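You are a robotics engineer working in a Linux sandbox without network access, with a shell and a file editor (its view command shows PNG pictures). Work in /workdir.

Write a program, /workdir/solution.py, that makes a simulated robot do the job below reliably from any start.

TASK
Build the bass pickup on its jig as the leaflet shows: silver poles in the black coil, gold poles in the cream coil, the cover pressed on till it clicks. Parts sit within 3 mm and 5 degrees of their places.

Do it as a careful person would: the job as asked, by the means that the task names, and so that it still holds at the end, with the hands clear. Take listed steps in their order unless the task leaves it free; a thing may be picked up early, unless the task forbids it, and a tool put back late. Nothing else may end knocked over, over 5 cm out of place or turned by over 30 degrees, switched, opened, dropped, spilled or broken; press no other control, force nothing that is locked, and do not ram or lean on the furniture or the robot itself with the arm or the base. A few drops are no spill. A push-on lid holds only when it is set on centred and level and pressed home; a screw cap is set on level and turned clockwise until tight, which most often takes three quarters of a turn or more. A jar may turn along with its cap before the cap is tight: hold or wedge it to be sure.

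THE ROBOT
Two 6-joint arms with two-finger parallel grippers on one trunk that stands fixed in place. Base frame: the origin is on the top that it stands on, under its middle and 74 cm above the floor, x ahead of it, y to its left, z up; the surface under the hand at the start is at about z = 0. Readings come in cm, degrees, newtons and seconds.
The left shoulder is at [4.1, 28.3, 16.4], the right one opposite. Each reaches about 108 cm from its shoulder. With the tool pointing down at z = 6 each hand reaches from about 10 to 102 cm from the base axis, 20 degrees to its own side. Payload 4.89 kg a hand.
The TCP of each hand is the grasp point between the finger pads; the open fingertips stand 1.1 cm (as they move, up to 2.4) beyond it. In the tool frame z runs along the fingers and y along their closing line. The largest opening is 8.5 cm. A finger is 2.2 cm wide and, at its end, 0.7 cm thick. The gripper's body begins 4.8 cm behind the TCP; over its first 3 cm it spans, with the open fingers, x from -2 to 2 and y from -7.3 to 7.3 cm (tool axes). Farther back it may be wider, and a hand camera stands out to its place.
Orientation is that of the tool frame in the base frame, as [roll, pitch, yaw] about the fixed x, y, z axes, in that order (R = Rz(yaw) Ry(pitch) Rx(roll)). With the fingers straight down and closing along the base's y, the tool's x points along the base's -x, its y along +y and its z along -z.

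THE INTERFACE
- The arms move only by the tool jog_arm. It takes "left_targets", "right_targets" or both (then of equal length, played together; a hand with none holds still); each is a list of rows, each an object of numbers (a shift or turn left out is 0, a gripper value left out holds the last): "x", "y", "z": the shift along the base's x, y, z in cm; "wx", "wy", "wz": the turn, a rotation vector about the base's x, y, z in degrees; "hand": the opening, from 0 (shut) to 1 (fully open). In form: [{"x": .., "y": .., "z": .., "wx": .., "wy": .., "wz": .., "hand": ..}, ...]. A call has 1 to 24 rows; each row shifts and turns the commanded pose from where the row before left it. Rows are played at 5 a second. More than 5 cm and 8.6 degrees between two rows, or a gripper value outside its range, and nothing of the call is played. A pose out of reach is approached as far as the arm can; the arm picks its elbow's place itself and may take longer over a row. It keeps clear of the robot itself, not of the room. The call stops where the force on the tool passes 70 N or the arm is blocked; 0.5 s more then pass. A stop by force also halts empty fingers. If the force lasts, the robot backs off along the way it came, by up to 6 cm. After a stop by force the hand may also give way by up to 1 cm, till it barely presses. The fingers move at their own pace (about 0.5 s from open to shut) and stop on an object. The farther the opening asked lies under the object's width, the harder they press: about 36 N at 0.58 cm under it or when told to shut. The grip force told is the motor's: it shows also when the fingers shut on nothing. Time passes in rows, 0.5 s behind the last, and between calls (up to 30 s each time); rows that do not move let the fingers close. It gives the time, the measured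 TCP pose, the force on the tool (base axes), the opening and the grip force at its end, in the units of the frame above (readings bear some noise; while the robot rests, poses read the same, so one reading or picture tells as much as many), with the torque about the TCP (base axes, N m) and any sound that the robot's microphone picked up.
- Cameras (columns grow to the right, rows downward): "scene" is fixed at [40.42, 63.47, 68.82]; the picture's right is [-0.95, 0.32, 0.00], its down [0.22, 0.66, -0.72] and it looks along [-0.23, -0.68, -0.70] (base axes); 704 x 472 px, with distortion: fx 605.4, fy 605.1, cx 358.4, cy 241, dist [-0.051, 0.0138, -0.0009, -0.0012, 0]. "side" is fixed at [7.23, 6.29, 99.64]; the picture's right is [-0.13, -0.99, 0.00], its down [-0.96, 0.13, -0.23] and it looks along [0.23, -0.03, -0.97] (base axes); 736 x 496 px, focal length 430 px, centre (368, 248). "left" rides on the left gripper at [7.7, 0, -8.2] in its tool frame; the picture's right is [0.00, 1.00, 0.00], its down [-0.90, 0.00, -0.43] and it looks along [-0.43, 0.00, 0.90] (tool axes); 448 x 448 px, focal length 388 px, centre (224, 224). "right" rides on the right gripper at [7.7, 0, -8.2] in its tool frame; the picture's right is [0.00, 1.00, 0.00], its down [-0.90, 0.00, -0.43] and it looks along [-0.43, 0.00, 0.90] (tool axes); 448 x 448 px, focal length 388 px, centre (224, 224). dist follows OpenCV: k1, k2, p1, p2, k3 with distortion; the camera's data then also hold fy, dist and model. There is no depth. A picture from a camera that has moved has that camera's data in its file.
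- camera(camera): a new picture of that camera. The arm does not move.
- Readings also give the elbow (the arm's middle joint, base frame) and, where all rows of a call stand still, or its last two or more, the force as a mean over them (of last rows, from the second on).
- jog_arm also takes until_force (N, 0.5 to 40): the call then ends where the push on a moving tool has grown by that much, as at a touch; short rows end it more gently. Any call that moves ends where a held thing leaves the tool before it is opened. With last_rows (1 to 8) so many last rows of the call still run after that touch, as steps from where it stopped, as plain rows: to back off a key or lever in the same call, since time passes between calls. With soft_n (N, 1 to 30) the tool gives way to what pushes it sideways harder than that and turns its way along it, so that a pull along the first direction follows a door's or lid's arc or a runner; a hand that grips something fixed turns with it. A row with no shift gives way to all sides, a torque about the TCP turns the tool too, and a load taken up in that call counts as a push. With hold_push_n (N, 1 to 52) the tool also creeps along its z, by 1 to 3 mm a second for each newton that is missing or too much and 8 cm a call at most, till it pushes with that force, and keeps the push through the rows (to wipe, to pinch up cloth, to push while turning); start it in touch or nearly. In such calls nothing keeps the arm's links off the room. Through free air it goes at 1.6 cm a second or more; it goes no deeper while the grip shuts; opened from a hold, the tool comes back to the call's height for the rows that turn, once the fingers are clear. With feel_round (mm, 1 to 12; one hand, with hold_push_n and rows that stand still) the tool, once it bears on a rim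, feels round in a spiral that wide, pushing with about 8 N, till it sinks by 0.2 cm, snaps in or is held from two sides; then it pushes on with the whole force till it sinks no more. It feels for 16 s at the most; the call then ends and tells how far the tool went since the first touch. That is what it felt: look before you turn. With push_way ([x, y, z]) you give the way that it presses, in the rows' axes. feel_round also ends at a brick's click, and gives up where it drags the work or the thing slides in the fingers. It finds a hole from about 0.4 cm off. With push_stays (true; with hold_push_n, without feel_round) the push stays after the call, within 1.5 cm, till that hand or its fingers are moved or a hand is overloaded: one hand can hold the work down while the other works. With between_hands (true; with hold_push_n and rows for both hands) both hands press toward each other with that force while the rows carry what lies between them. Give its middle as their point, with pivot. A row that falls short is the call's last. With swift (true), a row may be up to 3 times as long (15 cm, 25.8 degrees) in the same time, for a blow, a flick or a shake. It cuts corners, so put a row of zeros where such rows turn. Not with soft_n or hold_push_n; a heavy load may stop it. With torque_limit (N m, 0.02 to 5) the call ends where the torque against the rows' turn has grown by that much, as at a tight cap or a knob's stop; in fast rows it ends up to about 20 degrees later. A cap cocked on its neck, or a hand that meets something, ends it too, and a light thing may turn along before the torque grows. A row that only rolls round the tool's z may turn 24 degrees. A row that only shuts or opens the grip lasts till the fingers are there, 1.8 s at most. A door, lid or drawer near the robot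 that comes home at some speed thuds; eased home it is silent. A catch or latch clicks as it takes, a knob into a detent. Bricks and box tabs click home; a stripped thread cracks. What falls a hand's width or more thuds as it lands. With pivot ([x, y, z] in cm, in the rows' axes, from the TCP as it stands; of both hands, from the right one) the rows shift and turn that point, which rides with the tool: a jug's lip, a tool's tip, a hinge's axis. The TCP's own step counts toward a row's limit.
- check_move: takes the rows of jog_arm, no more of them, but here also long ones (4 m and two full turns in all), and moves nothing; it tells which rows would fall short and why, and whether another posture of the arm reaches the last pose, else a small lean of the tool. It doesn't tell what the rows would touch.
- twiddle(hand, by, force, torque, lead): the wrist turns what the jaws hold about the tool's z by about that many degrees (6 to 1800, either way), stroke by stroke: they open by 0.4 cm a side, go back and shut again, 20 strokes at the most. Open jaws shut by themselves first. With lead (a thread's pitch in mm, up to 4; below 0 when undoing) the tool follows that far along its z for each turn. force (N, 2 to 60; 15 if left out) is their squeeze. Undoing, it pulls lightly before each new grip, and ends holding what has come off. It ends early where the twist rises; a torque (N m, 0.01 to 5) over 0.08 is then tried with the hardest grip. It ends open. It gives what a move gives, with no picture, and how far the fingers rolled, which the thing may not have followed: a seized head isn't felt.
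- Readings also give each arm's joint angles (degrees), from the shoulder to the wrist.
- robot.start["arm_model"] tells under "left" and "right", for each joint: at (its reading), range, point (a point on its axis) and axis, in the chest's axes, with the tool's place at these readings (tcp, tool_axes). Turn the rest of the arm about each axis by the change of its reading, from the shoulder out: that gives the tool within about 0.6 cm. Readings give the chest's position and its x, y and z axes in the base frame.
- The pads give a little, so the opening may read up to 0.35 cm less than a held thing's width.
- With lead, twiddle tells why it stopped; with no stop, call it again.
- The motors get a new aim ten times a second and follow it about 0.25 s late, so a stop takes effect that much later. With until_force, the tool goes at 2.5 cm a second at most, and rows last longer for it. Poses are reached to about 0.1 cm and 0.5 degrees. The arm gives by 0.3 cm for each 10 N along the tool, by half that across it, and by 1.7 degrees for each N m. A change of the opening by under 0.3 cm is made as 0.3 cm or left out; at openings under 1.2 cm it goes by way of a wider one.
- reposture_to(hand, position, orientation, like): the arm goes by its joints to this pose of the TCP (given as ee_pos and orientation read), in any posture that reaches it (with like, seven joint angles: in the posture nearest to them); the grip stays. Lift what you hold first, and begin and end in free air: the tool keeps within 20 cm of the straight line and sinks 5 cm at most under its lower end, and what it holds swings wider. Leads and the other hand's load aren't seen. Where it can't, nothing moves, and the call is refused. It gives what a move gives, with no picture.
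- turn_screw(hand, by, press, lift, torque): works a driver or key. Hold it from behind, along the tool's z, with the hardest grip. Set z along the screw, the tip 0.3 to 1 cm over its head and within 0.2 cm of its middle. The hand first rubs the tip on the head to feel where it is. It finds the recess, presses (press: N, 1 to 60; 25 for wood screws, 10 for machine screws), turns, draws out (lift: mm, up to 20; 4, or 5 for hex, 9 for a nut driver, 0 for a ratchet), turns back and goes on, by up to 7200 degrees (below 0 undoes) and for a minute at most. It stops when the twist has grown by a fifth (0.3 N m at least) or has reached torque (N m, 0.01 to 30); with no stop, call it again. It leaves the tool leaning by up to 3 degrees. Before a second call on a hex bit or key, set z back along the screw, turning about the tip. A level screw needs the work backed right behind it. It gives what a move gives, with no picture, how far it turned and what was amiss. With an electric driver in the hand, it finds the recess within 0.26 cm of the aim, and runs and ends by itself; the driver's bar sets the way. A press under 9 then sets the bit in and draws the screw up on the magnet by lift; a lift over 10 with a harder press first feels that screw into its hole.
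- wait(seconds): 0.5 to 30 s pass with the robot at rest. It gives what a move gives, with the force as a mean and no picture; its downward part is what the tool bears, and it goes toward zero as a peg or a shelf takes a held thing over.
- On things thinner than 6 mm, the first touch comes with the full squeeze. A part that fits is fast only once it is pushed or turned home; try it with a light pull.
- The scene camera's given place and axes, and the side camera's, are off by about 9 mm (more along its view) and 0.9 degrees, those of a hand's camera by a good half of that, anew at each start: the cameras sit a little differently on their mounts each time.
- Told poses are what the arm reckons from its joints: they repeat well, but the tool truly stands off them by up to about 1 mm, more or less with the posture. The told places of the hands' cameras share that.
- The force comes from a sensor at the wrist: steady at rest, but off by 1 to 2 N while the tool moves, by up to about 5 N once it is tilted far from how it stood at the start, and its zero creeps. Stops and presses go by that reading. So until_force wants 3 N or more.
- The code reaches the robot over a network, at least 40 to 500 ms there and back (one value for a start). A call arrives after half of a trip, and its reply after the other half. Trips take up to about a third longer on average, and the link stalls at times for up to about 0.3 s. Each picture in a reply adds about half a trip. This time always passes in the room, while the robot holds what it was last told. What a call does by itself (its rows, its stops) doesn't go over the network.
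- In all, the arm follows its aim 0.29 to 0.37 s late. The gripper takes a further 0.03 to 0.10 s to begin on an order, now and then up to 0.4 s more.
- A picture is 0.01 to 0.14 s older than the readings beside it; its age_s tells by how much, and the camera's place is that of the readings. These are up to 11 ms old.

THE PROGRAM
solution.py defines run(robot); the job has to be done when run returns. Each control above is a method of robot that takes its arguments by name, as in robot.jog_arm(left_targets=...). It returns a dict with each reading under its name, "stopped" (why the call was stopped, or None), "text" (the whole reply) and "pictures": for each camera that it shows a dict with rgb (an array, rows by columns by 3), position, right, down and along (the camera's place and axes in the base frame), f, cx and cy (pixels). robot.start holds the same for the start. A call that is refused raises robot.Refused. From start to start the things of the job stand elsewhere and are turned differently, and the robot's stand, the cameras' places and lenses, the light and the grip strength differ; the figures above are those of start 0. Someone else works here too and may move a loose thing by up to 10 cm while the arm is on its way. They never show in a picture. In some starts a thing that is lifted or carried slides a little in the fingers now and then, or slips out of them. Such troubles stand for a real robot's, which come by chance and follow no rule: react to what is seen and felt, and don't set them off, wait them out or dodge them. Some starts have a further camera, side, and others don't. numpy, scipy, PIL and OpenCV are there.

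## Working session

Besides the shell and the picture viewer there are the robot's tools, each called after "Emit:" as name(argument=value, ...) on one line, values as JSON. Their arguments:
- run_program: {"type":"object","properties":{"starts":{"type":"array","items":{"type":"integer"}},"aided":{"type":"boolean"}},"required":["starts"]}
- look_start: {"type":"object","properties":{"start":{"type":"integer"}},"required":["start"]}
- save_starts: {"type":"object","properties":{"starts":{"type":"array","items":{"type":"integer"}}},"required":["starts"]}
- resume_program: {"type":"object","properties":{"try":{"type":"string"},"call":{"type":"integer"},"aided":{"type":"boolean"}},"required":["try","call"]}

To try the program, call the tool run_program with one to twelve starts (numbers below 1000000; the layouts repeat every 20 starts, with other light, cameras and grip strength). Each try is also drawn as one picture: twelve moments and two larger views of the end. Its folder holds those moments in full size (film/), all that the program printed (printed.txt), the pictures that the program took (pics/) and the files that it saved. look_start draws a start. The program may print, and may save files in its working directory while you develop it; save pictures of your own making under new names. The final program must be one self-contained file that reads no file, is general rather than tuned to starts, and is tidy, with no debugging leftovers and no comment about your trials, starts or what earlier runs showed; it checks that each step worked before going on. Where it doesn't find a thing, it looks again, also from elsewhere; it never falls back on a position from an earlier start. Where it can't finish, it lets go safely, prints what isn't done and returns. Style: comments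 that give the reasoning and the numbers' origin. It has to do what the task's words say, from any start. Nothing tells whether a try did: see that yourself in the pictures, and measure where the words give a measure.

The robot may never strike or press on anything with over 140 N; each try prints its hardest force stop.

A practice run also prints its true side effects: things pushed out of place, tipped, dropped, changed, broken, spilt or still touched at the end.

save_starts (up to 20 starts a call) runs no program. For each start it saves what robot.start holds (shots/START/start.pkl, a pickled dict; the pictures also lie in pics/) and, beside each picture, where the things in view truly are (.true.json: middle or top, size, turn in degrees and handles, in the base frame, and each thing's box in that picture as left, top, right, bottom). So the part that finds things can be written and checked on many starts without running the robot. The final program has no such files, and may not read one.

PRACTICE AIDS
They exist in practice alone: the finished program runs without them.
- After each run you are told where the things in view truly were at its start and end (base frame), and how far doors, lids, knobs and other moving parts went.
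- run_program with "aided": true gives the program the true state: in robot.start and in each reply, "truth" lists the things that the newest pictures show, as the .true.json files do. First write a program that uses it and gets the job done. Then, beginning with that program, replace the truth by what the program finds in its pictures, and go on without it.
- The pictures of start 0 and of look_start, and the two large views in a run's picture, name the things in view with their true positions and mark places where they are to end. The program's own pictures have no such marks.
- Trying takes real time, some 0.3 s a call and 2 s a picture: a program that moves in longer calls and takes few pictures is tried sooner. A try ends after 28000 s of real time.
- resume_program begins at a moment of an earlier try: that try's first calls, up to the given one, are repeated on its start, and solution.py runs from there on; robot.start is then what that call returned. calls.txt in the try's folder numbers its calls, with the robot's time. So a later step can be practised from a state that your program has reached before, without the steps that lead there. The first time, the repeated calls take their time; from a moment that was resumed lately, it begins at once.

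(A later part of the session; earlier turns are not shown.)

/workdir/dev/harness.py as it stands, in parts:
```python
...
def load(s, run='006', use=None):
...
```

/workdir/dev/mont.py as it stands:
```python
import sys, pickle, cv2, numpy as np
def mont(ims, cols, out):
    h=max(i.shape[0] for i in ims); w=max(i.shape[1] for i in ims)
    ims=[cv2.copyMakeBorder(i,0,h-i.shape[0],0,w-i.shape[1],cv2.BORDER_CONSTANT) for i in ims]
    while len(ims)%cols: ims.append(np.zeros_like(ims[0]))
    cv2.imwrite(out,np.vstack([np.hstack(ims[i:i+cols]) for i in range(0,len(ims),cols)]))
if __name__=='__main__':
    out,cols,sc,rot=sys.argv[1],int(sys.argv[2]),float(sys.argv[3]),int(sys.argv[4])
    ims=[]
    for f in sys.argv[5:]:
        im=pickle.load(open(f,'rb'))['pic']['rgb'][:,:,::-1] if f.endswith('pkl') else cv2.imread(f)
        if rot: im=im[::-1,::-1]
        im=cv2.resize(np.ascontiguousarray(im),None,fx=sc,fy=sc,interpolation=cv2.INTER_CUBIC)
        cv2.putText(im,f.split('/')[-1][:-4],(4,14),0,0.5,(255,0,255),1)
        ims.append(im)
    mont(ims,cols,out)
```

Emit:
run_program(starts=[100,101,102,103,104,105,106,107,108,109])

```text
start 100: the program ran to its end; ended at 125 s after 83 calls; force stops 0; side effects: none; picture: runs/016_start100/film.png
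truly, at the start (base frame, cm): base plate middle [33.7, 19.0, 1.8], turned 66.0 degrees; bar magnet middle [36.1, 21.3, 1.3], turned -70.0 degrees; black coil middle [8.7, 14.9, 0.7], turned 49.0 degrees; silver pole piece middle [16.4, 2.9, 1.1], turned -62.0 degrees; silver pole piece middle [19.6, 7.0, 1.1], turned -111.0 degrees; silver pole piece middle [15.5, -21.6, 1.1], turned -122.0 degrees; silver pole piece middle [37.3, -2.2, 1.1], turned 87.0 degrees; cream coil middle [37.0, -15.4, 0.7], turned -36.0 degrees; gold pole piece middle [40.8, -24.0, 1.1], turned -154.0 degrees; gold pole piece middle [34.6, 7.8, 1.1], turned -22.0 degrees; gold pole piece middle [43.1, 9.5, 1.1], turned 159.0 degrees; gold pole piece middle [31.6, -7.2, 1.1], turned -95.0 degrees; bass cover middle [7.5, -21.3, 1.1], turned 154.0 degrees; leaflet middle [56.2, 2.3, 13.3], turned -93.0 degrees; magnet rest middle [36.0, 21.2, 0.5], turned -70.0 degrees; control knob middle [42.8, 50.3, 1.0], turned -90.0 degrees
truly, at the end (base frame, cm): base plate middle [33.7, 19.0, 1.8], turned 66.0 degrees; bar magnet middle [36.1, 21.3, 1.3], turned -70.0 degrees; black coil middle [8.7, 14.9, 0.7], turned 49.0 degrees; silver pole piece middle [16.4, 2.9, 1.1], turned -62.0 degrees; silver pole piece middle [19.6, 7.0, 1.1], turned -111.0 degrees; silver pole piece middle [15.5, -21.6, 1.1], turned -122.0 degrees; silver pole piece middle [37.3, -2.2, 1.1], turned 87.0 degrees; cream coil middle [37.0, -15.4, 0.7], turned -36.0 degrees; gold pole piece middle [40.8, -24.0, 1.1], turned -154.0 degrees; gold pole piece middle [34.6, 7.8, 1.1], turned -22.0 degrees; gold pole piece middle [43.1, 9.5, 1.1], turned 159.0 degrees; gold pole piece middle [31.6, -7.2, 1.1], turned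 -95.0 degrees; bass cover middle [7.5, -21.3, 1.1], turned 154.0 degrees; control knob middle [42.8, 50.3, 1.0], turned -90.0 degrees; control knob middle [42.8, 55.9, 1.0], turned -90.0 degrees; pickup cover middle [34.3, 50.3, 0.9], turned -86.0 degrees
Stopped: the right camera's pictures of the jig don't agree. Not done: plate, magnet, black coil, cream coil, silver pole, gold pole, cover.
pictures 24 cpu 4

start 101: the program ran to its end; ended at 2537 s after 1295 calls; force stops 0; side effects: none; picture: runs/016_start101/film.png
truly, at the start (base frame, cm): base plate middle [20.4, 25.6, 0.8], turned -88.0 degrees; bar magnet middle [19.6, 15.2, 1.3], turned -126.0 degrees; black coil middle [44.7, 22.0, 0.7], turned -110.0 degrees; silver pole piece middle [19.7, 9.2, 1.1], turned -145.0 degrees; silver pole piece middle [29.9, 10.6, 1.1], turned 167.0 degrees; silver pole piece middle [21.7, -5.9, 1.1], turned 32.0 degrees; silver pole piece middle [37.1, -1.0, 1.1], turned -46.0 degrees; cream coil middle [44.0, -9.6, 0.7], turned -146.0 degrees; gold pole piece middle [36.1, -8.4, 1.1], turned 45.0 degrees; gold pole piece middle [20.7, -25.2, 1.1], turned -122.0 degrees; gold pole piece middle [42.1, -3.0, 1.1], turned -5.0 degrees; gold pole piece middle [39.3, 9.3, 1.1], turned -104.0 degrees; bass cover middle [13.2, -7.2, 1.1], turned -33.0 degrees; leaflet middle [61.1, 0.5, 13.3], turned -90.0 degrees; switch tip middle [39.3, 36.5, 1.6], turned -90.0 degrees; knurled nut middle [35.3, 36.5, 1.8], turned -90.0 degrees
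truly, at the end (base frame, cm): base plate middle [29.8, -2.0, 3.2], turned -90.0 degrees; bar magnet middle [29.8, -2.0, 2.9], turned -90.0 degrees; black coil middle [28.6, -2.0, 3.9], turned 90.0 degrees; silver pole piece middle [28.7, 0.8, 3.7], turned 167.0 degrees; silver pole piece middle [28.6, -4.9, 3.7], turned 107.0 degrees; silver pole piece middle [28.6, -1.1, 3.7], turned 76.0 degrees; silver pole piece middle [28.6, -3.0, 3.7], turned 14.0 degrees; cream coil middle [31.0, -2.0, 3.9], turned -90.0 degrees; gold pole piece middle [38.9, 2.9, 1.1], turned 15.0 degrees; gold pole piece middle [39.6, -2.8, 0.5], turned -78.0 degrees; gold pole piece middle [31.0, -4.9, 3.7], turned 101.0 degrees; gold pole piece middle [31.0, -3.0, 3.7], turned 119.0 degrees; bass cover middle [13.2, -7.2, 1.1], turned -33.0 degrees; control knob middle [47.8, 45.3, 1.0], turned -90.0 degrees; control knob middle [47.8, 50.9, 1.0], turned -90.0 degrees; pickup cover middle [39.3, 45.3, 0.9], turned -86.0 degrees
Setback: the gold pole doesn't go in.
Setback: the gold pole doesn't go in.
Setback: the gold pole has shifted in the fingers.
Setback: the gold pole has shifted in the fingers.
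Setback: the gold pole doesn't go in.
Setback: the gold pole doesn't go in.
Setback: the gold pole doesn't go in.
Setback: the gold pole doesn't go in.
Setback: the gold pole doesn't go in.
Setback: the gold pole has shifted in the fingers.
Setback: the gold pole has shifted in the fingers.
Setback: the gold pole has shifted in the fingers.
Setback: the gold pole doesn't go in.
Setback: the gold pole has shifted in the fingers.
Setback: the gold pole has shifted in the fingers.
Setback: the gold pole slipped out.
Setback: the gold pole has shifted in the fingers.
Setback: the gold pole doesn't go in.
Setback: the gold pole doesn't go in.
Setback: the gold pole has shifted in the fingers.
Setback: the gold pole doesn't go in.
Setback: the gold pole doesn't go in.
Setback: the gold pole doesn't go in.
Stopped: the gold pole couldn't be put in place. Not done: gold pole, cover.
pictures 227 cpu 318

start 102: the program ran to its end; ended at 604 s after 373 calls; force stops 0; side effects: none; picture: runs/016_start102/film.png
truly, at the start (base frame, cm): base plate middle [9.9, 14.6, 0.8], turned 35.0 degrees; bar magnet middle [27.1, 21.0, 1.3], turned -93.0 degrees; black coil middle [31.5, -1.6, 0.7], turned 88.0 degrees; silver pole piece middle [36.1, -9.5, 1.1], turned 130.0 degrees; silver pole piece middle [35.2, -12.5, 1.1], turned -156.0 degrees; silver pole piece middle [32.5, -17.3, 1.1], turned 120.0 degrees; silver pole piece middle [32.3, -21.4, 1.1], turned 67.0 degrees; cream coil middle [12.1, 6.6, 0.7], turned 110.0 degrees; gold pole piece middle [31.5, 8.9, 1.1], turned -49.0 degrees; gold pole piece middle [44.5, 10.6, 1.1], turned -79.0 degrees; gold pole piece middle [30.6, -12.9, 1.1], turned -9.0 degrees; gold pole piece middle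 [15.1, -3.1, 1.1], turned -9.0 degrees; bass cover middle [38.1, 9.5, 1.1], turned 84.0 degrees; leaflet middle [58.1, 5.5, 13.3], turned -90.0 degrees; control knob middle [42.8, 50.3, 1.0], turned -90.0 degrees; switch tip middle [34.3, 41.5, 1.6], turned -90.0 degrees
truly, at the end (base frame, cm): base plate middle [24.8, 3.0, 3.2], turned -90.0 degrees; bar magnet middle [24.8, 3.0, 2.9], turned -90.0 degrees; black coil middle [23.6, 3.0, 3.9], turned 90.0 degrees; silver pole piece middle [23.6, 5.8, 3.7], turned -168.0 degrees; silver pole piece middle [23.6, 2.0, 3.7], turned -103.0 degrees; silver pole piece middle [23.6, 0.1, 3.7], turned -164.0 degrees; silver pole piece middle [23.6, 3.9, 3.7], turned 141.0 degrees; cream coil middle [26.0, 2.9, 3.9], turned 90.0 degrees; gold pole piece middle [26.0, 2.0, 3.7], turned -127.0 degrees; gold pole piece middle [26.0, 0.1, 3.7], turned -132.0 degrees; gold pole piece middle [26.0, 3.9, 3.7], turned 50.0 degrees; gold pole piece middle [26.0, 5.8, 3.7], turned 16.0 degrees; bass cover middle [24.8, 3.0, 3.7], turned 90.0 degrees; control knob middle [42.8, 50.3, 1.0], turned -90.0 degrees; control knob middle [42.8, 55.9, 1.0], turned -90.0 degrees; pickup cover middle [34.3, 50.3, 0.9], turned -86.0 degrees
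The pickup is built and its cover has clicked.
pictures 80 cpu 57

start 103: the program ran to its end; ended at 606 s after 373 calls; force stops 0; side effects: none; picture: runs/016_start103/film.png
truly, at the start (base frame, cm): base plate middle [38.1, 15.3, 2.0], turned -12.0 degrees; bar magnet middle [35.9, 11.8, 1.3], turned -89.0 degrees; black coil middle [40.2, -1.1, 0.7], turned -106.0 degrees; silver pole piece middle [14.4, 6.1, 1.1], turned -41.0 degrees; silver pole piece middle [44.3, -29.1, 1.1], turned 67.0 degrees; silver pole piece middle [20.1, -9.7, 1.1], turned -137.0 degrees; silver pole piece middle [37.2, -23.6, 1.1], turned 137.0 degrees; cream coil middle [38.3, -12.8, 0.7], turned 84.0 degrees; gold pole piece middle [43.9, -9.7, 1.1], turned -34.0 degrees; gold pole piece middle [15.5, -5.9, 1.1], turned 89.0 degrees; gold pole piece middle [23.8, -9.8, 1.1], turned 46.0 degrees; gold pole piece middle [7.2, -9.8, 1.1], turned 131.0 degrees; bass cover middle [13.4, -19.8, 1.1], turned 103.0 degrees; leaflet middle [61.1, -4.8, 13.3], turned -91.0 degrees; magnet rest middle [35.9, 11.8, 0.5], turned -89.0 degrees; switch tip middle [39.3, 36.5, 1.6], turned -90.0 degrees
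truly, at the end (base frame, cm): base plate middle [29.8, -2.0, 3.2], turned -90.0 degrees; bar magnet middle [29.8, -2.0, 2.9], turned -91.0 degrees; black coil middle [28.6, -2.0, 3.9], turned -90.0 degrees; silver pole piece middle [28.6, -1.1, 3.7], turned -72.0 degrees; silver pole piece middle [28.6, 0.9, 3.7], turned 163.0 degrees; silver pole piece middle [28.6, -3.0, 3.7], turned -94.0 degrees; silver pole piece middle [28.6, -4.9, 3.7], turned -146.0 degrees; cream coil middle [31.0, -2.0, 3.9], turned 90.0 degrees; gold pole piece middle [31.0, -4.8, 3.7], turned 21.0 degrees; gold pole piece middle [31.0, -1.0, 3.7], turned 118.0 degrees; gold pole piece middle [31.0, -2.9, 3.7], turned 91.0 degrees; gold pole piece middle [31.0, 0.9, 3.7], turned 162.0 degrees; bass cover middle [29.8, -2.0, 3.7], turned 90.0 degrees; control knob middle [47.8, 45.3, 1.0], turned -90.0 degrees; control knob middle [47.8, 50.9, 1.0], turned -90.0 degrees; pickup cover middle [39.3, 45.3, 0.9], turned -86.0 degrees
The pickup is built and its cover has clicked.
pictures 82 cpu 56

start 104: the program ran to its end; ended at 785 s after 491 calls; force stops 0; side effects: none; picture: runs/016_start104/film.png
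truly, at the start (base frame, cm): base plate middle [21.6, 12.4, 2.2], turned -95.0 degrees; bar magnet middle [24.3, 18.7, 1.3], turned -55.0 degrees; black coil middle [36.7, 13.9, 0.7], turned -96.0 degrees; silver pole piece middle [14.0, -3.1, 1.1], turned -94.0 degrees; silver pole piece middle [34.7, -31.6, 1.1], turned 91.0 degrees; silver pole piece middle [38.4, -21.8, 1.1], turned 95.0 degrees; silver pole piece middle [11.4, -12.2, 1.1], turned 146.0 degrees; cream coil middle [17.3, 6.5, 0.7], turned -145.0 degrees; gold pole piece middle [35.8, -25.5, 1.1], turned 65.0 degrees; gold pole piece middle [16.8, 0.8, 1.1], turned -158.0 degrees; gold pole piece middle [16.0, -33.3, 1.1], turned 61.0 degrees; gold pole piece middle [15.2, -10.8, 1.1], turned 16.0 degrees; bass cover middle [40.9, -12.9, 1.1], turned -98.0 degrees; leaflet middle [60.7, -1.7, 13.3], turned -87.0 degrees; pole rack middle [28.3, -19.5, 0.7], turned -90.0 degrees; switch tip middle [39.3, 36.5, 1.6], turned -90.0 degrees
truly, at the end (base frame, cm): base plate middle [29.8, -2.0, 3.2], turned -90.0 degrees; bar magnet middle [29.8, -2.1, 2.9], turned -90.0 degrees; black coil middle [28.6, -2.1, 3.9], turned -90.0 degrees; silver pole piece middle [28.6, -3.0, 3.7], turned -50.0 degrees; silver pole piece middle [28.6, 0.8, 3.7], turned -174.0 degrees; silver pole piece middle [28.6, -4.9, 3.7], turned 171.0 degrees; silver pole piece middle [28.6, -1.1, 3.7], turned 171.0 degrees; cream coil middle [31.0, -2.1, 3.9], turned -90.0 degrees; gold pole piece middle [31.0, -4.9, 3.7], turned 159.0 degrees; gold pole piece middle [31.0, 0.8, 3.7], turned 162.0 degrees; gold pole piece middle [31.0, -3.0, 3.7], turned 72.0 degrees; gold pole piece middle [31.0, -1.1, 3.7], turned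 61.0 degrees; bass cover middle [29.8, -2.0, 3.7], turned -90.0 degrees; control knob middle [47.8, 50.9, 1.0], turned -90.0 degrees; switch tip middle [39.3, 36.5, 1.6], turned -90.0 degrees; knurled nut middle [35.3, 36.5, 1.8], turned -90.0 degrees
Setback: the black coil slipped out.
The pickup is built and its cover has clicked.
pictures 85 cpu 67

start 105: the program ran to its end; ended at 611 s after 383 calls; force stops 0; side effects: none; picture: runs/016_start105/film.png
truly, at the start (base frame, cm): base plate middle [35.2, 20.0, 0.8], turned -92.0 degrees; bar magnet middle [28.6, 19.7, 1.3], turned -119.0 degrees; black coil middle [8.3, 20.3, 0.7], turned 2.0 degrees; silver pole piece middle [29.7, -23.5, 1.1], turned 126.0 degrees; silver pole piece middle [30.2, -3.0, 1.1], turned -150.0 degrees; silver pole piece middle [12.0, 1.1, 1.1], turned -118.0 degrees; silver pole piece middle [41.5, 1.8, 1.1], turned 140.0 degrees; cream coil middle [36.2, 3.0, 0.7], turned -68.0 degrees; gold pole piece middle [36.4, 11.5, 1.1], turned 99.0 degrees; gold pole piece middle [38.9, -5.3, 1.1], turned -12.0 degrees; gold pole piece middle [32.8, -5.9, 1.1], turned 156.0 degrees; gold pole piece middle [8.0, -5.1, 1.1], turned 147.0 degrees; bass cover middle [38.3, -23.1, 1.1], turned 127.0 degrees; leaflet middle [56.2, -2.9, 13.3], turned -91.0 degrees; magnet rest middle [28.6, 19.7, 0.5], turned -119.0 degrees; plate rest middle [21.8, 19.5, 0.7], turned -90.0 degrees
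truly, at the end (base frame, cm): base plate middle [24.8, 3.0, 3.2], turned -90.0 degrees; bar magnet middle [24.8, 3.0, 2.9], turned 90.0 degrees; black coil middle [23.6, 2.9, 3.9], turned 90.0 degrees; silver pole piece middle [23.6, 3.9, 3.7], turned -161.0 degrees; silver pole piece middle [23.6, 2.0, 3.7], turned -60.0 degrees; silver pole piece middle [23.6, 5.8, 3.7], turned -175.0 degrees; silver pole piece middle [23.6, 0.1, 3.7], turned 78.0 degrees; cream coil middle [26.0, 3.0, 3.9], turned -90.0 degrees; gold pole piece middle [26.0, 5.8, 3.7], turned 44.0 degrees; gold pole piece middle [26.0, 2.0, 3.7], turned 48.0 degrees; gold pole piece middle [26.0, 0.1, 3.7], turned -140.0 degrees; gold pole piece middle [26.0, 3.9, 3.7], turned 113.0 degrees; bass cover middle [24.8, 3.0, 3.7], turned -90.0 degrees; control knob middle [42.8, 50.3, 1.0], turned -90.0 degrees; switch tip middle [34.3, 41.5, 1.6], turned -90.0 degrees; control knob middle [42.8, 55.9, 1.0], turned -90.0 degrees
The pickup is built and its cover has clicked.
pictures 80 cpu 58

start 106: the program ran to its end; ended at 600 s after 385 calls; force stops 0; side effects: none; picture: runs/016_start106/film.png
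truly, at the start (base frame, cm): base plate middle [37.2, 20.9, 2.0], turned -56.0 degrees; bar magnet middle [41.9, 21.4, 1.3], turned -69.0 degrees; black coil middle [20.5, 18.9, 0.7], turned 21.0 degrees; silver pole piece middle [15.7, 7.5, 1.1], turned 111.0 degrees; silver pole piece middle [23.8, -25.0, 1.1], turned 34.0 degrees; silver pole piece middle [12.2, -1.2, 1.1], turned -65.0 degrees; silver pole piece middle [42.1, -0.9, 1.1], turned -178.0 degrees; cream coil middle [34.2, 7.5, 0.7], turned -57.0 degrees; gold pole piece middle [15.3, -12.9, 1.1], turned 5.0 degrees; gold pole piece middle [9.5, -7.3, 1.1], turned -67.0 degrees; gold pole piece middle [30.5, -23.1, 1.1], turned 98.0 degrees; gold pole piece middle [31.6, -19.2, 1.1], turned 82.0 degrees; bass cover middle [38.5, -10.5, 1.1], turned -100.0 degrees; leaflet middle [57.8, 10.6, 13.3], turned -91.0 degrees; control knob middle [42.8, 55.3, 1.0], turned -90.0 degrees; pole rack middle [23.3, -9.5, 0.7], turned -90.0 degrees
truly, at the end (base frame, cm): base plate middle [24.8, 8.0, 3.2], turned -90.0 degrees; bar magnet middle [24.8, 8.0, 2.9], turned -90.0 degrees; black coil middle [23.6, 8.0, 3.9], turned -90.0 degrees; silver pole piece middle [23.6, 10.9, 3.7], turned 70.0 degrees; silver pole piece middle [23.6, 9.0, 3.7], turned 107.0 degrees; silver pole piece middle [23.6, 7.1, 3.7], turned -11.0 degrees; silver pole piece middle [23.6, 5.2, 3.7], turned -115.0 degrees; cream coil middle [26.0, 8.0, 3.9], turned -90.0 degrees; bass cover middle [24.8, 8.0, 3.7], turned -90.0 degrees; control knob middle [42.8, 55.3, 1.0], turned -90.0 degrees; knurled nut middle [30.3, 46.5, 1.8], turned -90.0 degrees; control knob middle [42.8, 60.9, 1.0], turned -90.0 degrees; knurled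 nut middle [26.3, 46.5, 1.8], turned -90.0 degrees; peg board middle [28.3, 46.5, 1.0], turned -90.0 degrees; magnet rest middle [41.9, 21.4, 0.5], turned -69.0 degrees; control knob middle [42.8, 66.5, 1.0], turned -90.0 degrees
Setback: the black coil isn't where it was.
The pickup is built and its cover has clicked.
pictures 85 cpu 56

start 107: the program ran to its end; ended at 10 s after 8 calls; force stops 0; side effects: none; picture: runs/016_start107/film.png
truly, at the start (base frame, cm): base plate middle [10.2, 7.2, 0.8], turned -91.0 degrees; bar magnet middle [24.6, 26.7, 1.3], turned -74.0 degrees; black coil middle [35.7, 23.3, 0.7], turned 87.0 degrees; silver pole piece middle [18.2, -26.2, 1.1], turned 30.0 degrees; silver pole piece middle [8.8, -8.2, 1.1], turned 12.0 degrees; silver pole piece middle [3.6, -16.5, 1.1], turned -166.0 degrees; silver pole piece middle [24.6, 18.2, 1.1], turned -35.0 degrees; cream coil middle [32.5, 7.0, 0.7], turned -114.0 degrees; gold pole piece middle [28.9, 17.2, 1.1], turned -158.0 degrees; gold pole piece middle [33.3, 14.5, 1.1], turned -33.0 degrees; gold pole piece middle [8.2, 15.9, 1.1], turned 150.0 degrees; gold pole piece middle [23.5, -23.1, 1.1], turned -13.0 degrees; bass cover middle [31.3, -10.3, 1.1], turned 70.0 degrees; leaflet middle [52.5, 11.0, 13.3], turned -89.0 degrees; control knob middle [37.8, 55.3, 1.0], turned -90.0 degrees; switch tip middle [29.3, 46.5, 1.6], turned -90.0 degrees
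truly, at the end (base frame, cm): base plate middle [10.2, 7.2, 0.8], turned -91.0 degrees; bar magnet middle [22.8, 26.9, 1.3], turned -117.0 degrees; black coil middle [25.1, 21.0, 0.7], turned 109.0 degrees; silver pole piece middle [18.2, -26.2, 1.1], turned 30.0 degrees; silver pole piece middle [8.8, -8.2, 1.1], turned 12.0 degrees; silver pole piece middle [24.4, 18.2, 1.1], turned -33.0 degrees; cream coil middle [29.5, 5.7, 0.7], turned -74.0 degrees; gold pole piece middle [24.3, 16.4, 0.5], turned -54.0 degrees; gold pole piece middle [28.1, 13.2, 1.1], turned -30.0 degrees; gold pole piece middle [8.2, 15.9, 1.1], turned 150.0 degrees; gold pole piece middle [23.5, -23.1, 1.1], turned -13.0 degrees; bass cover middle [30.4, -10.7, 1.1], turned 75.0 degrees; leaflet middle [52.7, -75.0, 13.3], turned -90.0 degrees; leaflet middle [40.3, 10.4, 13.3], turned -71.0 degrees; magnet rest middle [22.6, 27.0, 0.5], turned -119.0 degrees; bare pickup middle [17.8, 55.3, 0.9], turned -95.0 degrees
Stopped: the left arm stopped: it fell short. Not done: plate, magnet, black coil, cream coil, silver pole, gold pole, cover.
The left hand isn't clear: the left arm stopped: it fell short.
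pictures 0 cpu 1

start 108: the program ran to its end; ended at 820 s after 467 calls; force stops 0; side effects: none; picture: runs/016_start108/film.png
truly, at the start (base frame, cm): base plate middle [43.4, 24.1, 0.8], turned -96.0 degrees; bar magnet middle [39.8, 15.6, 1.3], turned -126.0 degrees; black coil middle [13.3, 0.8, 0.7], turned 127.0 degrees; silver pole piece middle [38.8, 2.6, 1.1], turned 23.0 degrees; silver pole piece middle [4.9, -14.1, 1.1], turned -11.0 degrees; silver pole piece middle [35.8, 6.9, 1.1], turned 176.0 degrees; silver pole piece middle [14.8, -9.8, 1.1], turned -148.0 degrees; cream coil middle [37.1, -6.8, 0.7], turned -67.0 degrees; gold pole piece middle [38.9, -14.1, 1.1], turned -157.0 degrees; gold pole piece middle [47.7, -5.1, 1.1], turned 60.0 degrees; gold pole piece middle [20.4, -4.3, 1.1], turned -111.0 degrees; gold pole piece middle [21.2, 5.9, 1.1], turned 71.0 degrees; bass cover middle [25.8, -33.4, 1.1], turned 168.0 degrees; leaflet middle [61.7, -4.7, 13.3], turned -89.0 degrees; magnet rest middle [39.8, 15.6, 0.5], turned -126.0 degrees; plate rest middle [33.3, 20.2, 0.7], turned -126.0 degrees
truly, at the end (base frame, cm): base plate middle [29.8, -2.0, 3.2], turned -90.0 degrees; bar magnet middle [29.8, -2.0, 2.9], turned 90.0 degrees; black coil middle [28.6, -2.0, 3.9], turned 90.0 degrees; silver pole piece middle [28.6, 0.9, 3.7], turned -43.0 degrees; silver pole piece middle [28.6, -2.9, 3.7], turned 19.0 degrees; silver pole piece middle [28.6, -4.8, 3.7], turned 113.0 degrees; silver pole piece middle [28.6, -1.1, 3.7], turned -103.0 degrees; cream coil middle [31.0, -2.0, 3.9], turned 90.0 degrees; gold pole piece middle [30.9, 0.9, 3.7], turned -13.0 degrees; gold pole piece middle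 [31.0, -1.0, 3.7], turned 120.0 degrees; gold pole piece middle [31.0, -2.9, 3.7], turned -71.0 degrees; gold pole piece middle [31.0, -4.8, 3.7], turned 24.0 degrees; bass cover middle [29.8, -2.0, 3.7], turned -90.0 degrees; control knob middle [47.8, 45.3, 1.0], turned -90.0 degrees; control knob middle [47.8, 50.9, 1.0], turned -90.0 degrees; pickup cover middle [39.3, 45.3, 0.9], turned -86.0 degrees
Setback: the black coil slipped out.
Setback: the cream coil isn't where it was.
Setback: the gold pole slipped out.
The pickup is built and its cover has clicked.
pictures 99 cpu 85

start 109: the program ran to its end; ended at 608 s after 405 calls; force stops 0; side effects: none; picture: runs/016_start109/film.png
truly, at the start (base frame, cm): base plate middle [35.6, 21.6, 1.5], turned -91.0 degrees; bar magnet middle [31.9, 13.9, 1.3], turned -94.0 degrees; black coil middle [40.2, 8.9, 0.7], turned 70.0 degrees; silver pole piece middle [37.5, -20.7, 1.1], turned -137.0 degrees; silver pole piece middle [25.1, 4.9, 1.1], turned 0.0 degrees; silver pole piece middle [32.0, -33.7, 1.1], turned 64.0 degrees; silver pole piece middle [35.1, -28.4, 1.1], turned 159.0 degrees; cream coil middle [44.0, -10.7, 0.7], turned 156.0 degrees; gold pole piece middle [16.0, -28.0, 1.1], turned 110.0 degrees; gold pole piece middle [19.6, -9.5, 1.1], turned -139.0 degrees; gold pole piece middle [44.8, -24.5, 1.1], turned 89.0 degrees; gold pole piece middle [21.8, 4.2, 1.1], turned -117.0 degrees; bass cover middle [13.1, -5.1, 1.1], turned 69.0 degrees; leaflet middle [62.8, -1.4, 13.3], turned -88.0 degrees; magnet rest middle [31.9, 13.9, 0.5], turned -94.0 degrees; plate rest middle [26.8, 14.5, 0.7], turned -90.0 degrees
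truly, at the end (base frame, cm): base plate middle [29.8, -2.0, 3.2], turned -90.0 degrees; bar magnet middle [29.8, -2.0, 2.9], turned -91.0 degrees; black coil middle [28.7, -2.0, 3.9], turned 90.0 degrees; silver pole piece middle [28.6, -4.9, 3.7], turned -63.0 degrees; silver pole piece middle [28.6, 0.8, 3.7], turned -58.0 degrees; silver pole piece middle [28.7, -1.1, 3.7], turned 167.0 degrees; silver pole piece middle [28.7, -3.0, 3.7], turned -109.0 degrees; cream coil middle [31.0, -2.0, 3.9], turned -90.0 degrees; gold pole piece middle [31.0, -3.0, 3.7], turned 167.0 degrees; gold pole piece middle [31.0, -1.1, 3.7], turned -95.0 degrees; gold pole piece middle [31.0, -4.9, 3.7], turned 178.0 degrees; gold pole piece middle [31.0, 0.8, 3.7], turned -163.0 degrees; bass cover middle [29.8, -2.0, 3.7], turned 90.0 degrees; control knob middle [47.8, 45.3, 1.0], turned -90.0 degrees; pickup cover middle [39.3, 45.3, 0.9], turned -86.0 degrees; switch tip middle [39.3, 36.5, 1.6], turned -90.0 degrees
Setback: the silver pole isn't where it was.
The pickup is built and its cover has clicked.
pictures 85 cpu 70
```

```bash
cd /workdir; cat runs/016_start107/moves.txt | cut -c1-400; cat runs/016_start107/calls.txt | cut -c1-300
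```

```text
#-1 t4.4 r 9 {} at [ 47.98 -43.03  34.01] yaw -20 tw 0/-0 off [-0.01 -0.01  0.01] [-0.1  0.1  0.3] gap 8.52 F [ 0.  -0.1 -0.1] None []
#-1 t7.3 l 7 {} at [41.16 26.93 23.23] yaw 0 tw 0/0 off [ 1.02 -0.07  1.77] [-4.1  0.2  2.1] gap 8.68 F [24.4  0.8 44.1] it fell short []
#-1 t10.2 l 7 {} at [46.96 43.06 32.19] yaw 20 tw 2/2 off [-1.03  0.04 -1.81] [ 4.3  1.6 -0.4] gap 8.52 F [-1.4 -0.1  0.7] it fell short []
1 0.3 s camera
2 0.9 s camera
3 1.5 s check_move
4 4.4 s jog_arm
5 4.8 s check_move
6 7.3 s jog_arm
7 7.7 s check_move
8 10.2 s jog_arm
```

View /workdir/runs/016_start107/film.png

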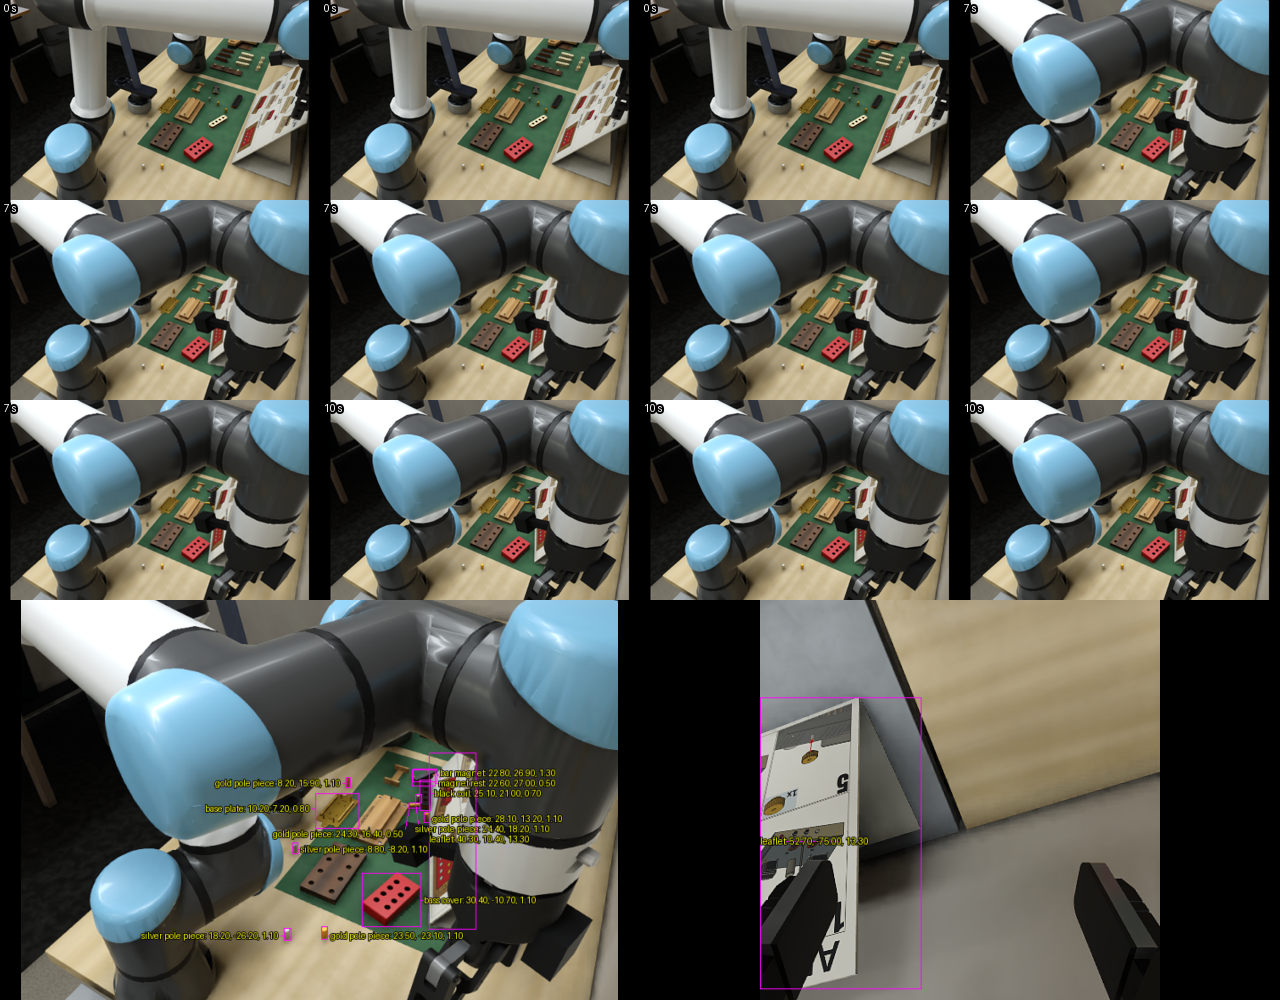

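```bash
cd /workdir; python3 - <<'E'
import pickle,glob,json
for p in sorted(glob.glob('shots/*/start.pkl'),key=lambda p:int(p.split('/')[1])):
    s=pickle.load(open(p,'rb')); print(p.split('/')[1],s['left_ee_pos'],s['right_ee_pos'],s['left_orientation'])
E
cat runs/016_start100/moves.txt | cut -c1-170; python3 dev/show.py 016_start100 /tmp/a.png 5 0.6 4 5 6 7 8 10n 11n 12n 13n 14 15 16 17 18 19 20 21 22 23
```

```text
0 [51.54, 22.15, 33.28] [54.49, -13.45, 34.39] [-180.0, 0.0, 179.9]
1 [53.15, 17.88, 32.3] [59.83, -27.85, 25.97] [-180.0, 0.0, -180.0]
2 [49.72, 25.97, 33.4] [50.53, -24.29, 25.32] [180.0, 0.0, 179.9]
3 [55.23, 9.99, 27.08] [52.25, -30.02, 28.24] [180.0, -0.1, -179.9]
4 [53.1, 18.15, 32.32] [47.57, -29.72, 34.5] [-180.0, 0.0, 180.0]
5 [59.67, 10.55, 27.46] [57.24, -29.71, 27.24] [180.0, 0.0, -179.9]
6 [59.03, 27.64, 30.36] [54.47, -13.68, 31.16] [180.0, 0.0, -180.0]
7 [58.79, 32.42, 35.3] [53.67, -16.48, 26.06] [-179.9, 0.0, -180.0]
8 [54.22, 14.42, 33.94] [67.71, -34.58, 28.79] [-180.0, 0.0, -180.0]
9 [54.96, 11.33, 27.55] [64.82, -46.68, 29.32] [180.0, 0.0, -180.0]
10 [54.19, 14.47, 32.1] [66.33, -41.13, 28.14] [180.0, 0.0, -180.0]
11 [54.62, 12.95, 30.95] [56.1, -36.11, 33.21] [-179.9, 0.1, -179.9]
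12 [50.36, 43.13, 25.31] [55.74, -6.51, 31.1] [180.0, -0.1, -180.0]
13 [61.83, 23.73, 29.62] [56.64, -33.31, 32.87] [180.0, 0.0, -179.9]
14 [52.56, 19.6, 31.92] [56.92, -33.37, 25.6] [180.0, 0.0, 180.0]
15 [60.33, 32.49, 35.35] [52.04, -20.99, 31.48] [-180.0, 0.1, -179.9]
16 [59.48, 40.02, 25.96] [46.77, -7.95, 34.43] [-180.0, 0.1, 180.0]
17 [52.07, 28.81, 30.71] [60.34, -24.82, 33.45] [180.0, 0.0, -180.0]
18 [52.99, 18.46, 28.12] [46.97, -30.67, 28.13] [-180.0, 0.0, -179.9]
19 [51.33, 22.62, 35.35] [53.34, -17.53, 27.11] [-180.0, 0.0, 180.0]
#-1 t3.2 r 6 {} at [ 47.96 -43.01  33.99] yaw -20 tw -0/0 off [-0.03  0.01 -0.01] [-0.1 -0.3 -0.1] gap 8.51 F [ 0.2  0.5 -0.2] None []
#-1 t6.1 l 8 {} at [40.12 27.01 21.47] yaw 0 tw 2/2 off [-0.02  0.01  0.01] [-0.1 -0.2  0. ] gap 8.51 F [-0.6 -0.9 -0.3] None []
#0 t9.2 l 7 {} at [22.1  27.02 21.45] yaw 0 tw 3/3 off [-0.04  0.02 -0.01] [-0.1 -0.2  0. ] gap 8.51 F [-0.8 -1.3  0.1] None []
#1 t12.7 l 9 {} at [40.08  8.98 21.45] yaw 0 tw 23/22 off [-0.06 -0.02 -0.01] [ 0.  -0.1  0. ] gap 8.51 F [-1.  -0.9 -0.3] None []
#2 t15.8 l 7 {} at [24.13  4.04 21.53] yaw 0 tw 38/36 off [-0.01  0.04  0.07] [ 0.  -0.1  0. ] gap 8.51 F [-0.1 -0.3 -0.3] None []
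#3 t21.6 l 18 {} at [24.61 -0.38 10.91] yaw 90 tw 144/145 off [-0.06  0.04 -0.04] [-0.1 -0.1 -0.1] gap 8.51 F [ 0.1 -0.3  0.1] None []
#4 t26.8 l 17 {} at [26.48  2.62 11.3 ] yaw -0 tw 39/38 off [ 0.03 -0.06 -0.01] [ 0.1  0.1 -0. ] gap 8.51 F [-0.2 -1.2 -0.1] None []
#5 t31.8 l 16 {} at [24.69  5.81 10.96] yaw -90 tw -54/-53 off [0.02 0.02 0.01] [-0.  0. -0.] gap 8.51 F [-0.9 -0.9  0.8] None []
#6 t34.8 l 7 {} at [24.62 -0.66 10.88] yaw -90 tw -34/-31 off [-0.05  0.03  0.03] [-0.1  0.1 -0.4] gap 8.51 F [ 0.2 -0.4 -1.1] None []
#7 t39.5 l 15 {} at [25.33  2.75 11.46] yaw -175 tw -129/-129 off [-0.02  0.01  0.01] [-0.   0.  -0.1] gap 8.51 F [ 0.  -0.4 -0.9] None []
#8 t43.3 l 8 {} at [10.16 15.81 21.14] yaw -170 tw -115/-115 off [-0.01  0.07 -0.01] [0.1 0.1 0. ] gap 8.51 F [ 0.1 -1.3  0.5] None []
#9 t51.1 l 26 {} at [47.93 43.06 34.  ] yaw 20 tw -0/-0 off [-0.06  0.04 -0.  ] [-0.2 -0.1 -0.2] gap 8.51 F [-0.8 -0.5 -0.8] None []
#9 t54.0 r 8 {} at [ 40.13 -26.99  21.44] yaw -0 tw -2/2 off [-0.01  0.01 -0.02] [-0.2 -0.2  0.1] gap 8.51 F [ 0.9  0.  -0.6] None []
#10 t57.0 r 7 {} at [ 22.14 -27.    21.44] yaw -0 tw -4/4 off [ 0.   -0.   -0.02] [-0.2 -0.2  0.1] gap 8.51 F [ 0.9 -0.1 -1.2] None []
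#11 t60.7 r 9 {} at [40.11 -8.94 21.41] yaw -0 tw -23/22 off [-0.03  0.06 -0.05] [-0.2 -0.2  0.1] gap 8.51 F [ 0.2 -0.5 -1. ] None []
#12 t63.8 r 7 {} at [24.13 -3.97 21.49] yaw -0 tw -38/36 off [-0.01  0.03  0.03] [-0.1 -0.2  0. ] gap 8.51 F [ 0.8  0.  -1.2] None []
#13 t69.5 r 18 {} at [24.02  5.24 10.93] yaw -90 tw -148/149 off [ 0.04 -0.04 -0.02] [-0.1 -0.  -0.1] gap 8.51 F [ 0.2  0.1 -0.5] None []
#14 t74.6 r 17 {} at [25.74  2.21 11.32] yaw 0 tw -44/43 off [-0.02  0.03  0.01] [-0.  -0.2  0.1] gap 8.51 F [ 0.2 -0.1 -0.9] None []
#15 t79.8 r 17 {} at [24.02 -0.96 10.95] yaw 90 tw 47/-46 off [ 0.04 -0.03  0.  ] [ 0.   0.1 -0.1] gap 8.51 F [ 0.3 -0.4 -0.5] None []
#16 t82.9 r 7 {} at [23.97  5.56 10.8 ] yaw 90 tw 30/-28 off [-0.01  0.01 -0.05] [-0.1 -0.2  0.4] gap 8.51 F [ 0.3  1.1 -0.8] None []
#17 t87.7 r 15 {} at [24.64  2.11 11.39] yaw 175 tw 124/-124 off [-0.02 -0.01 -0.06] [ 0.2 -0.  -0.1] gap 8.51 F [ 0.4  0.4 -0.6] None []
#18 t98.2 r 37 {} at [24.03  7.53 13.56] yaw -90 tw -149/150 off [ 0.   -0.03 -0.03] [-0.   0.  -0.1] gap 8.51 F [ 0.1  0.4 -0.6] None []
#19 t103.2 r 17 {} at [25.15  2.13 14.73] yaw -0 tw -45/44 off [-0.02 -0.05  0.01] [-0.1  0.  -0.1] gap 8.51 F [ 0.4 -0.4 -0.8] None []
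#20 t108.3 r 17 {} at [24.06 -3.19 13.6 ] yaw 90 tw 50/-49 off [0.03 0.01 0.01] [ 0.2 -0.1  0.1] gap 8.51 F [ 0.2 -0.3 -0.7] None []
#21 t111.6 r 8 {} at [23.99  5.51 14.32] yaw 90 tw 30/-28 off [-0.04 -0.01 -0.01] [ 0.1  0.  -0.1] gap 8.51 F [ 0.   1.  -0.8] None []
#22 t116.3 r 15 {} at [26.24  1.98 14.54] yaw 175 tw 126/-126 off [ 0.03 -0.01 -0.05] [0.  0.1 0.2] gap 8.51 F [ 0.5  0.1 -0.1] None []
#23 t125.0 r 26 {} at [ 47.98 -43.02  34.01] yaw -20 tw 0/0 off [-0.01 -0.    0.01] [-0.  -0.1 -0. ] gap 8.51 F [-0.4  0.5 -0.7] None []
```

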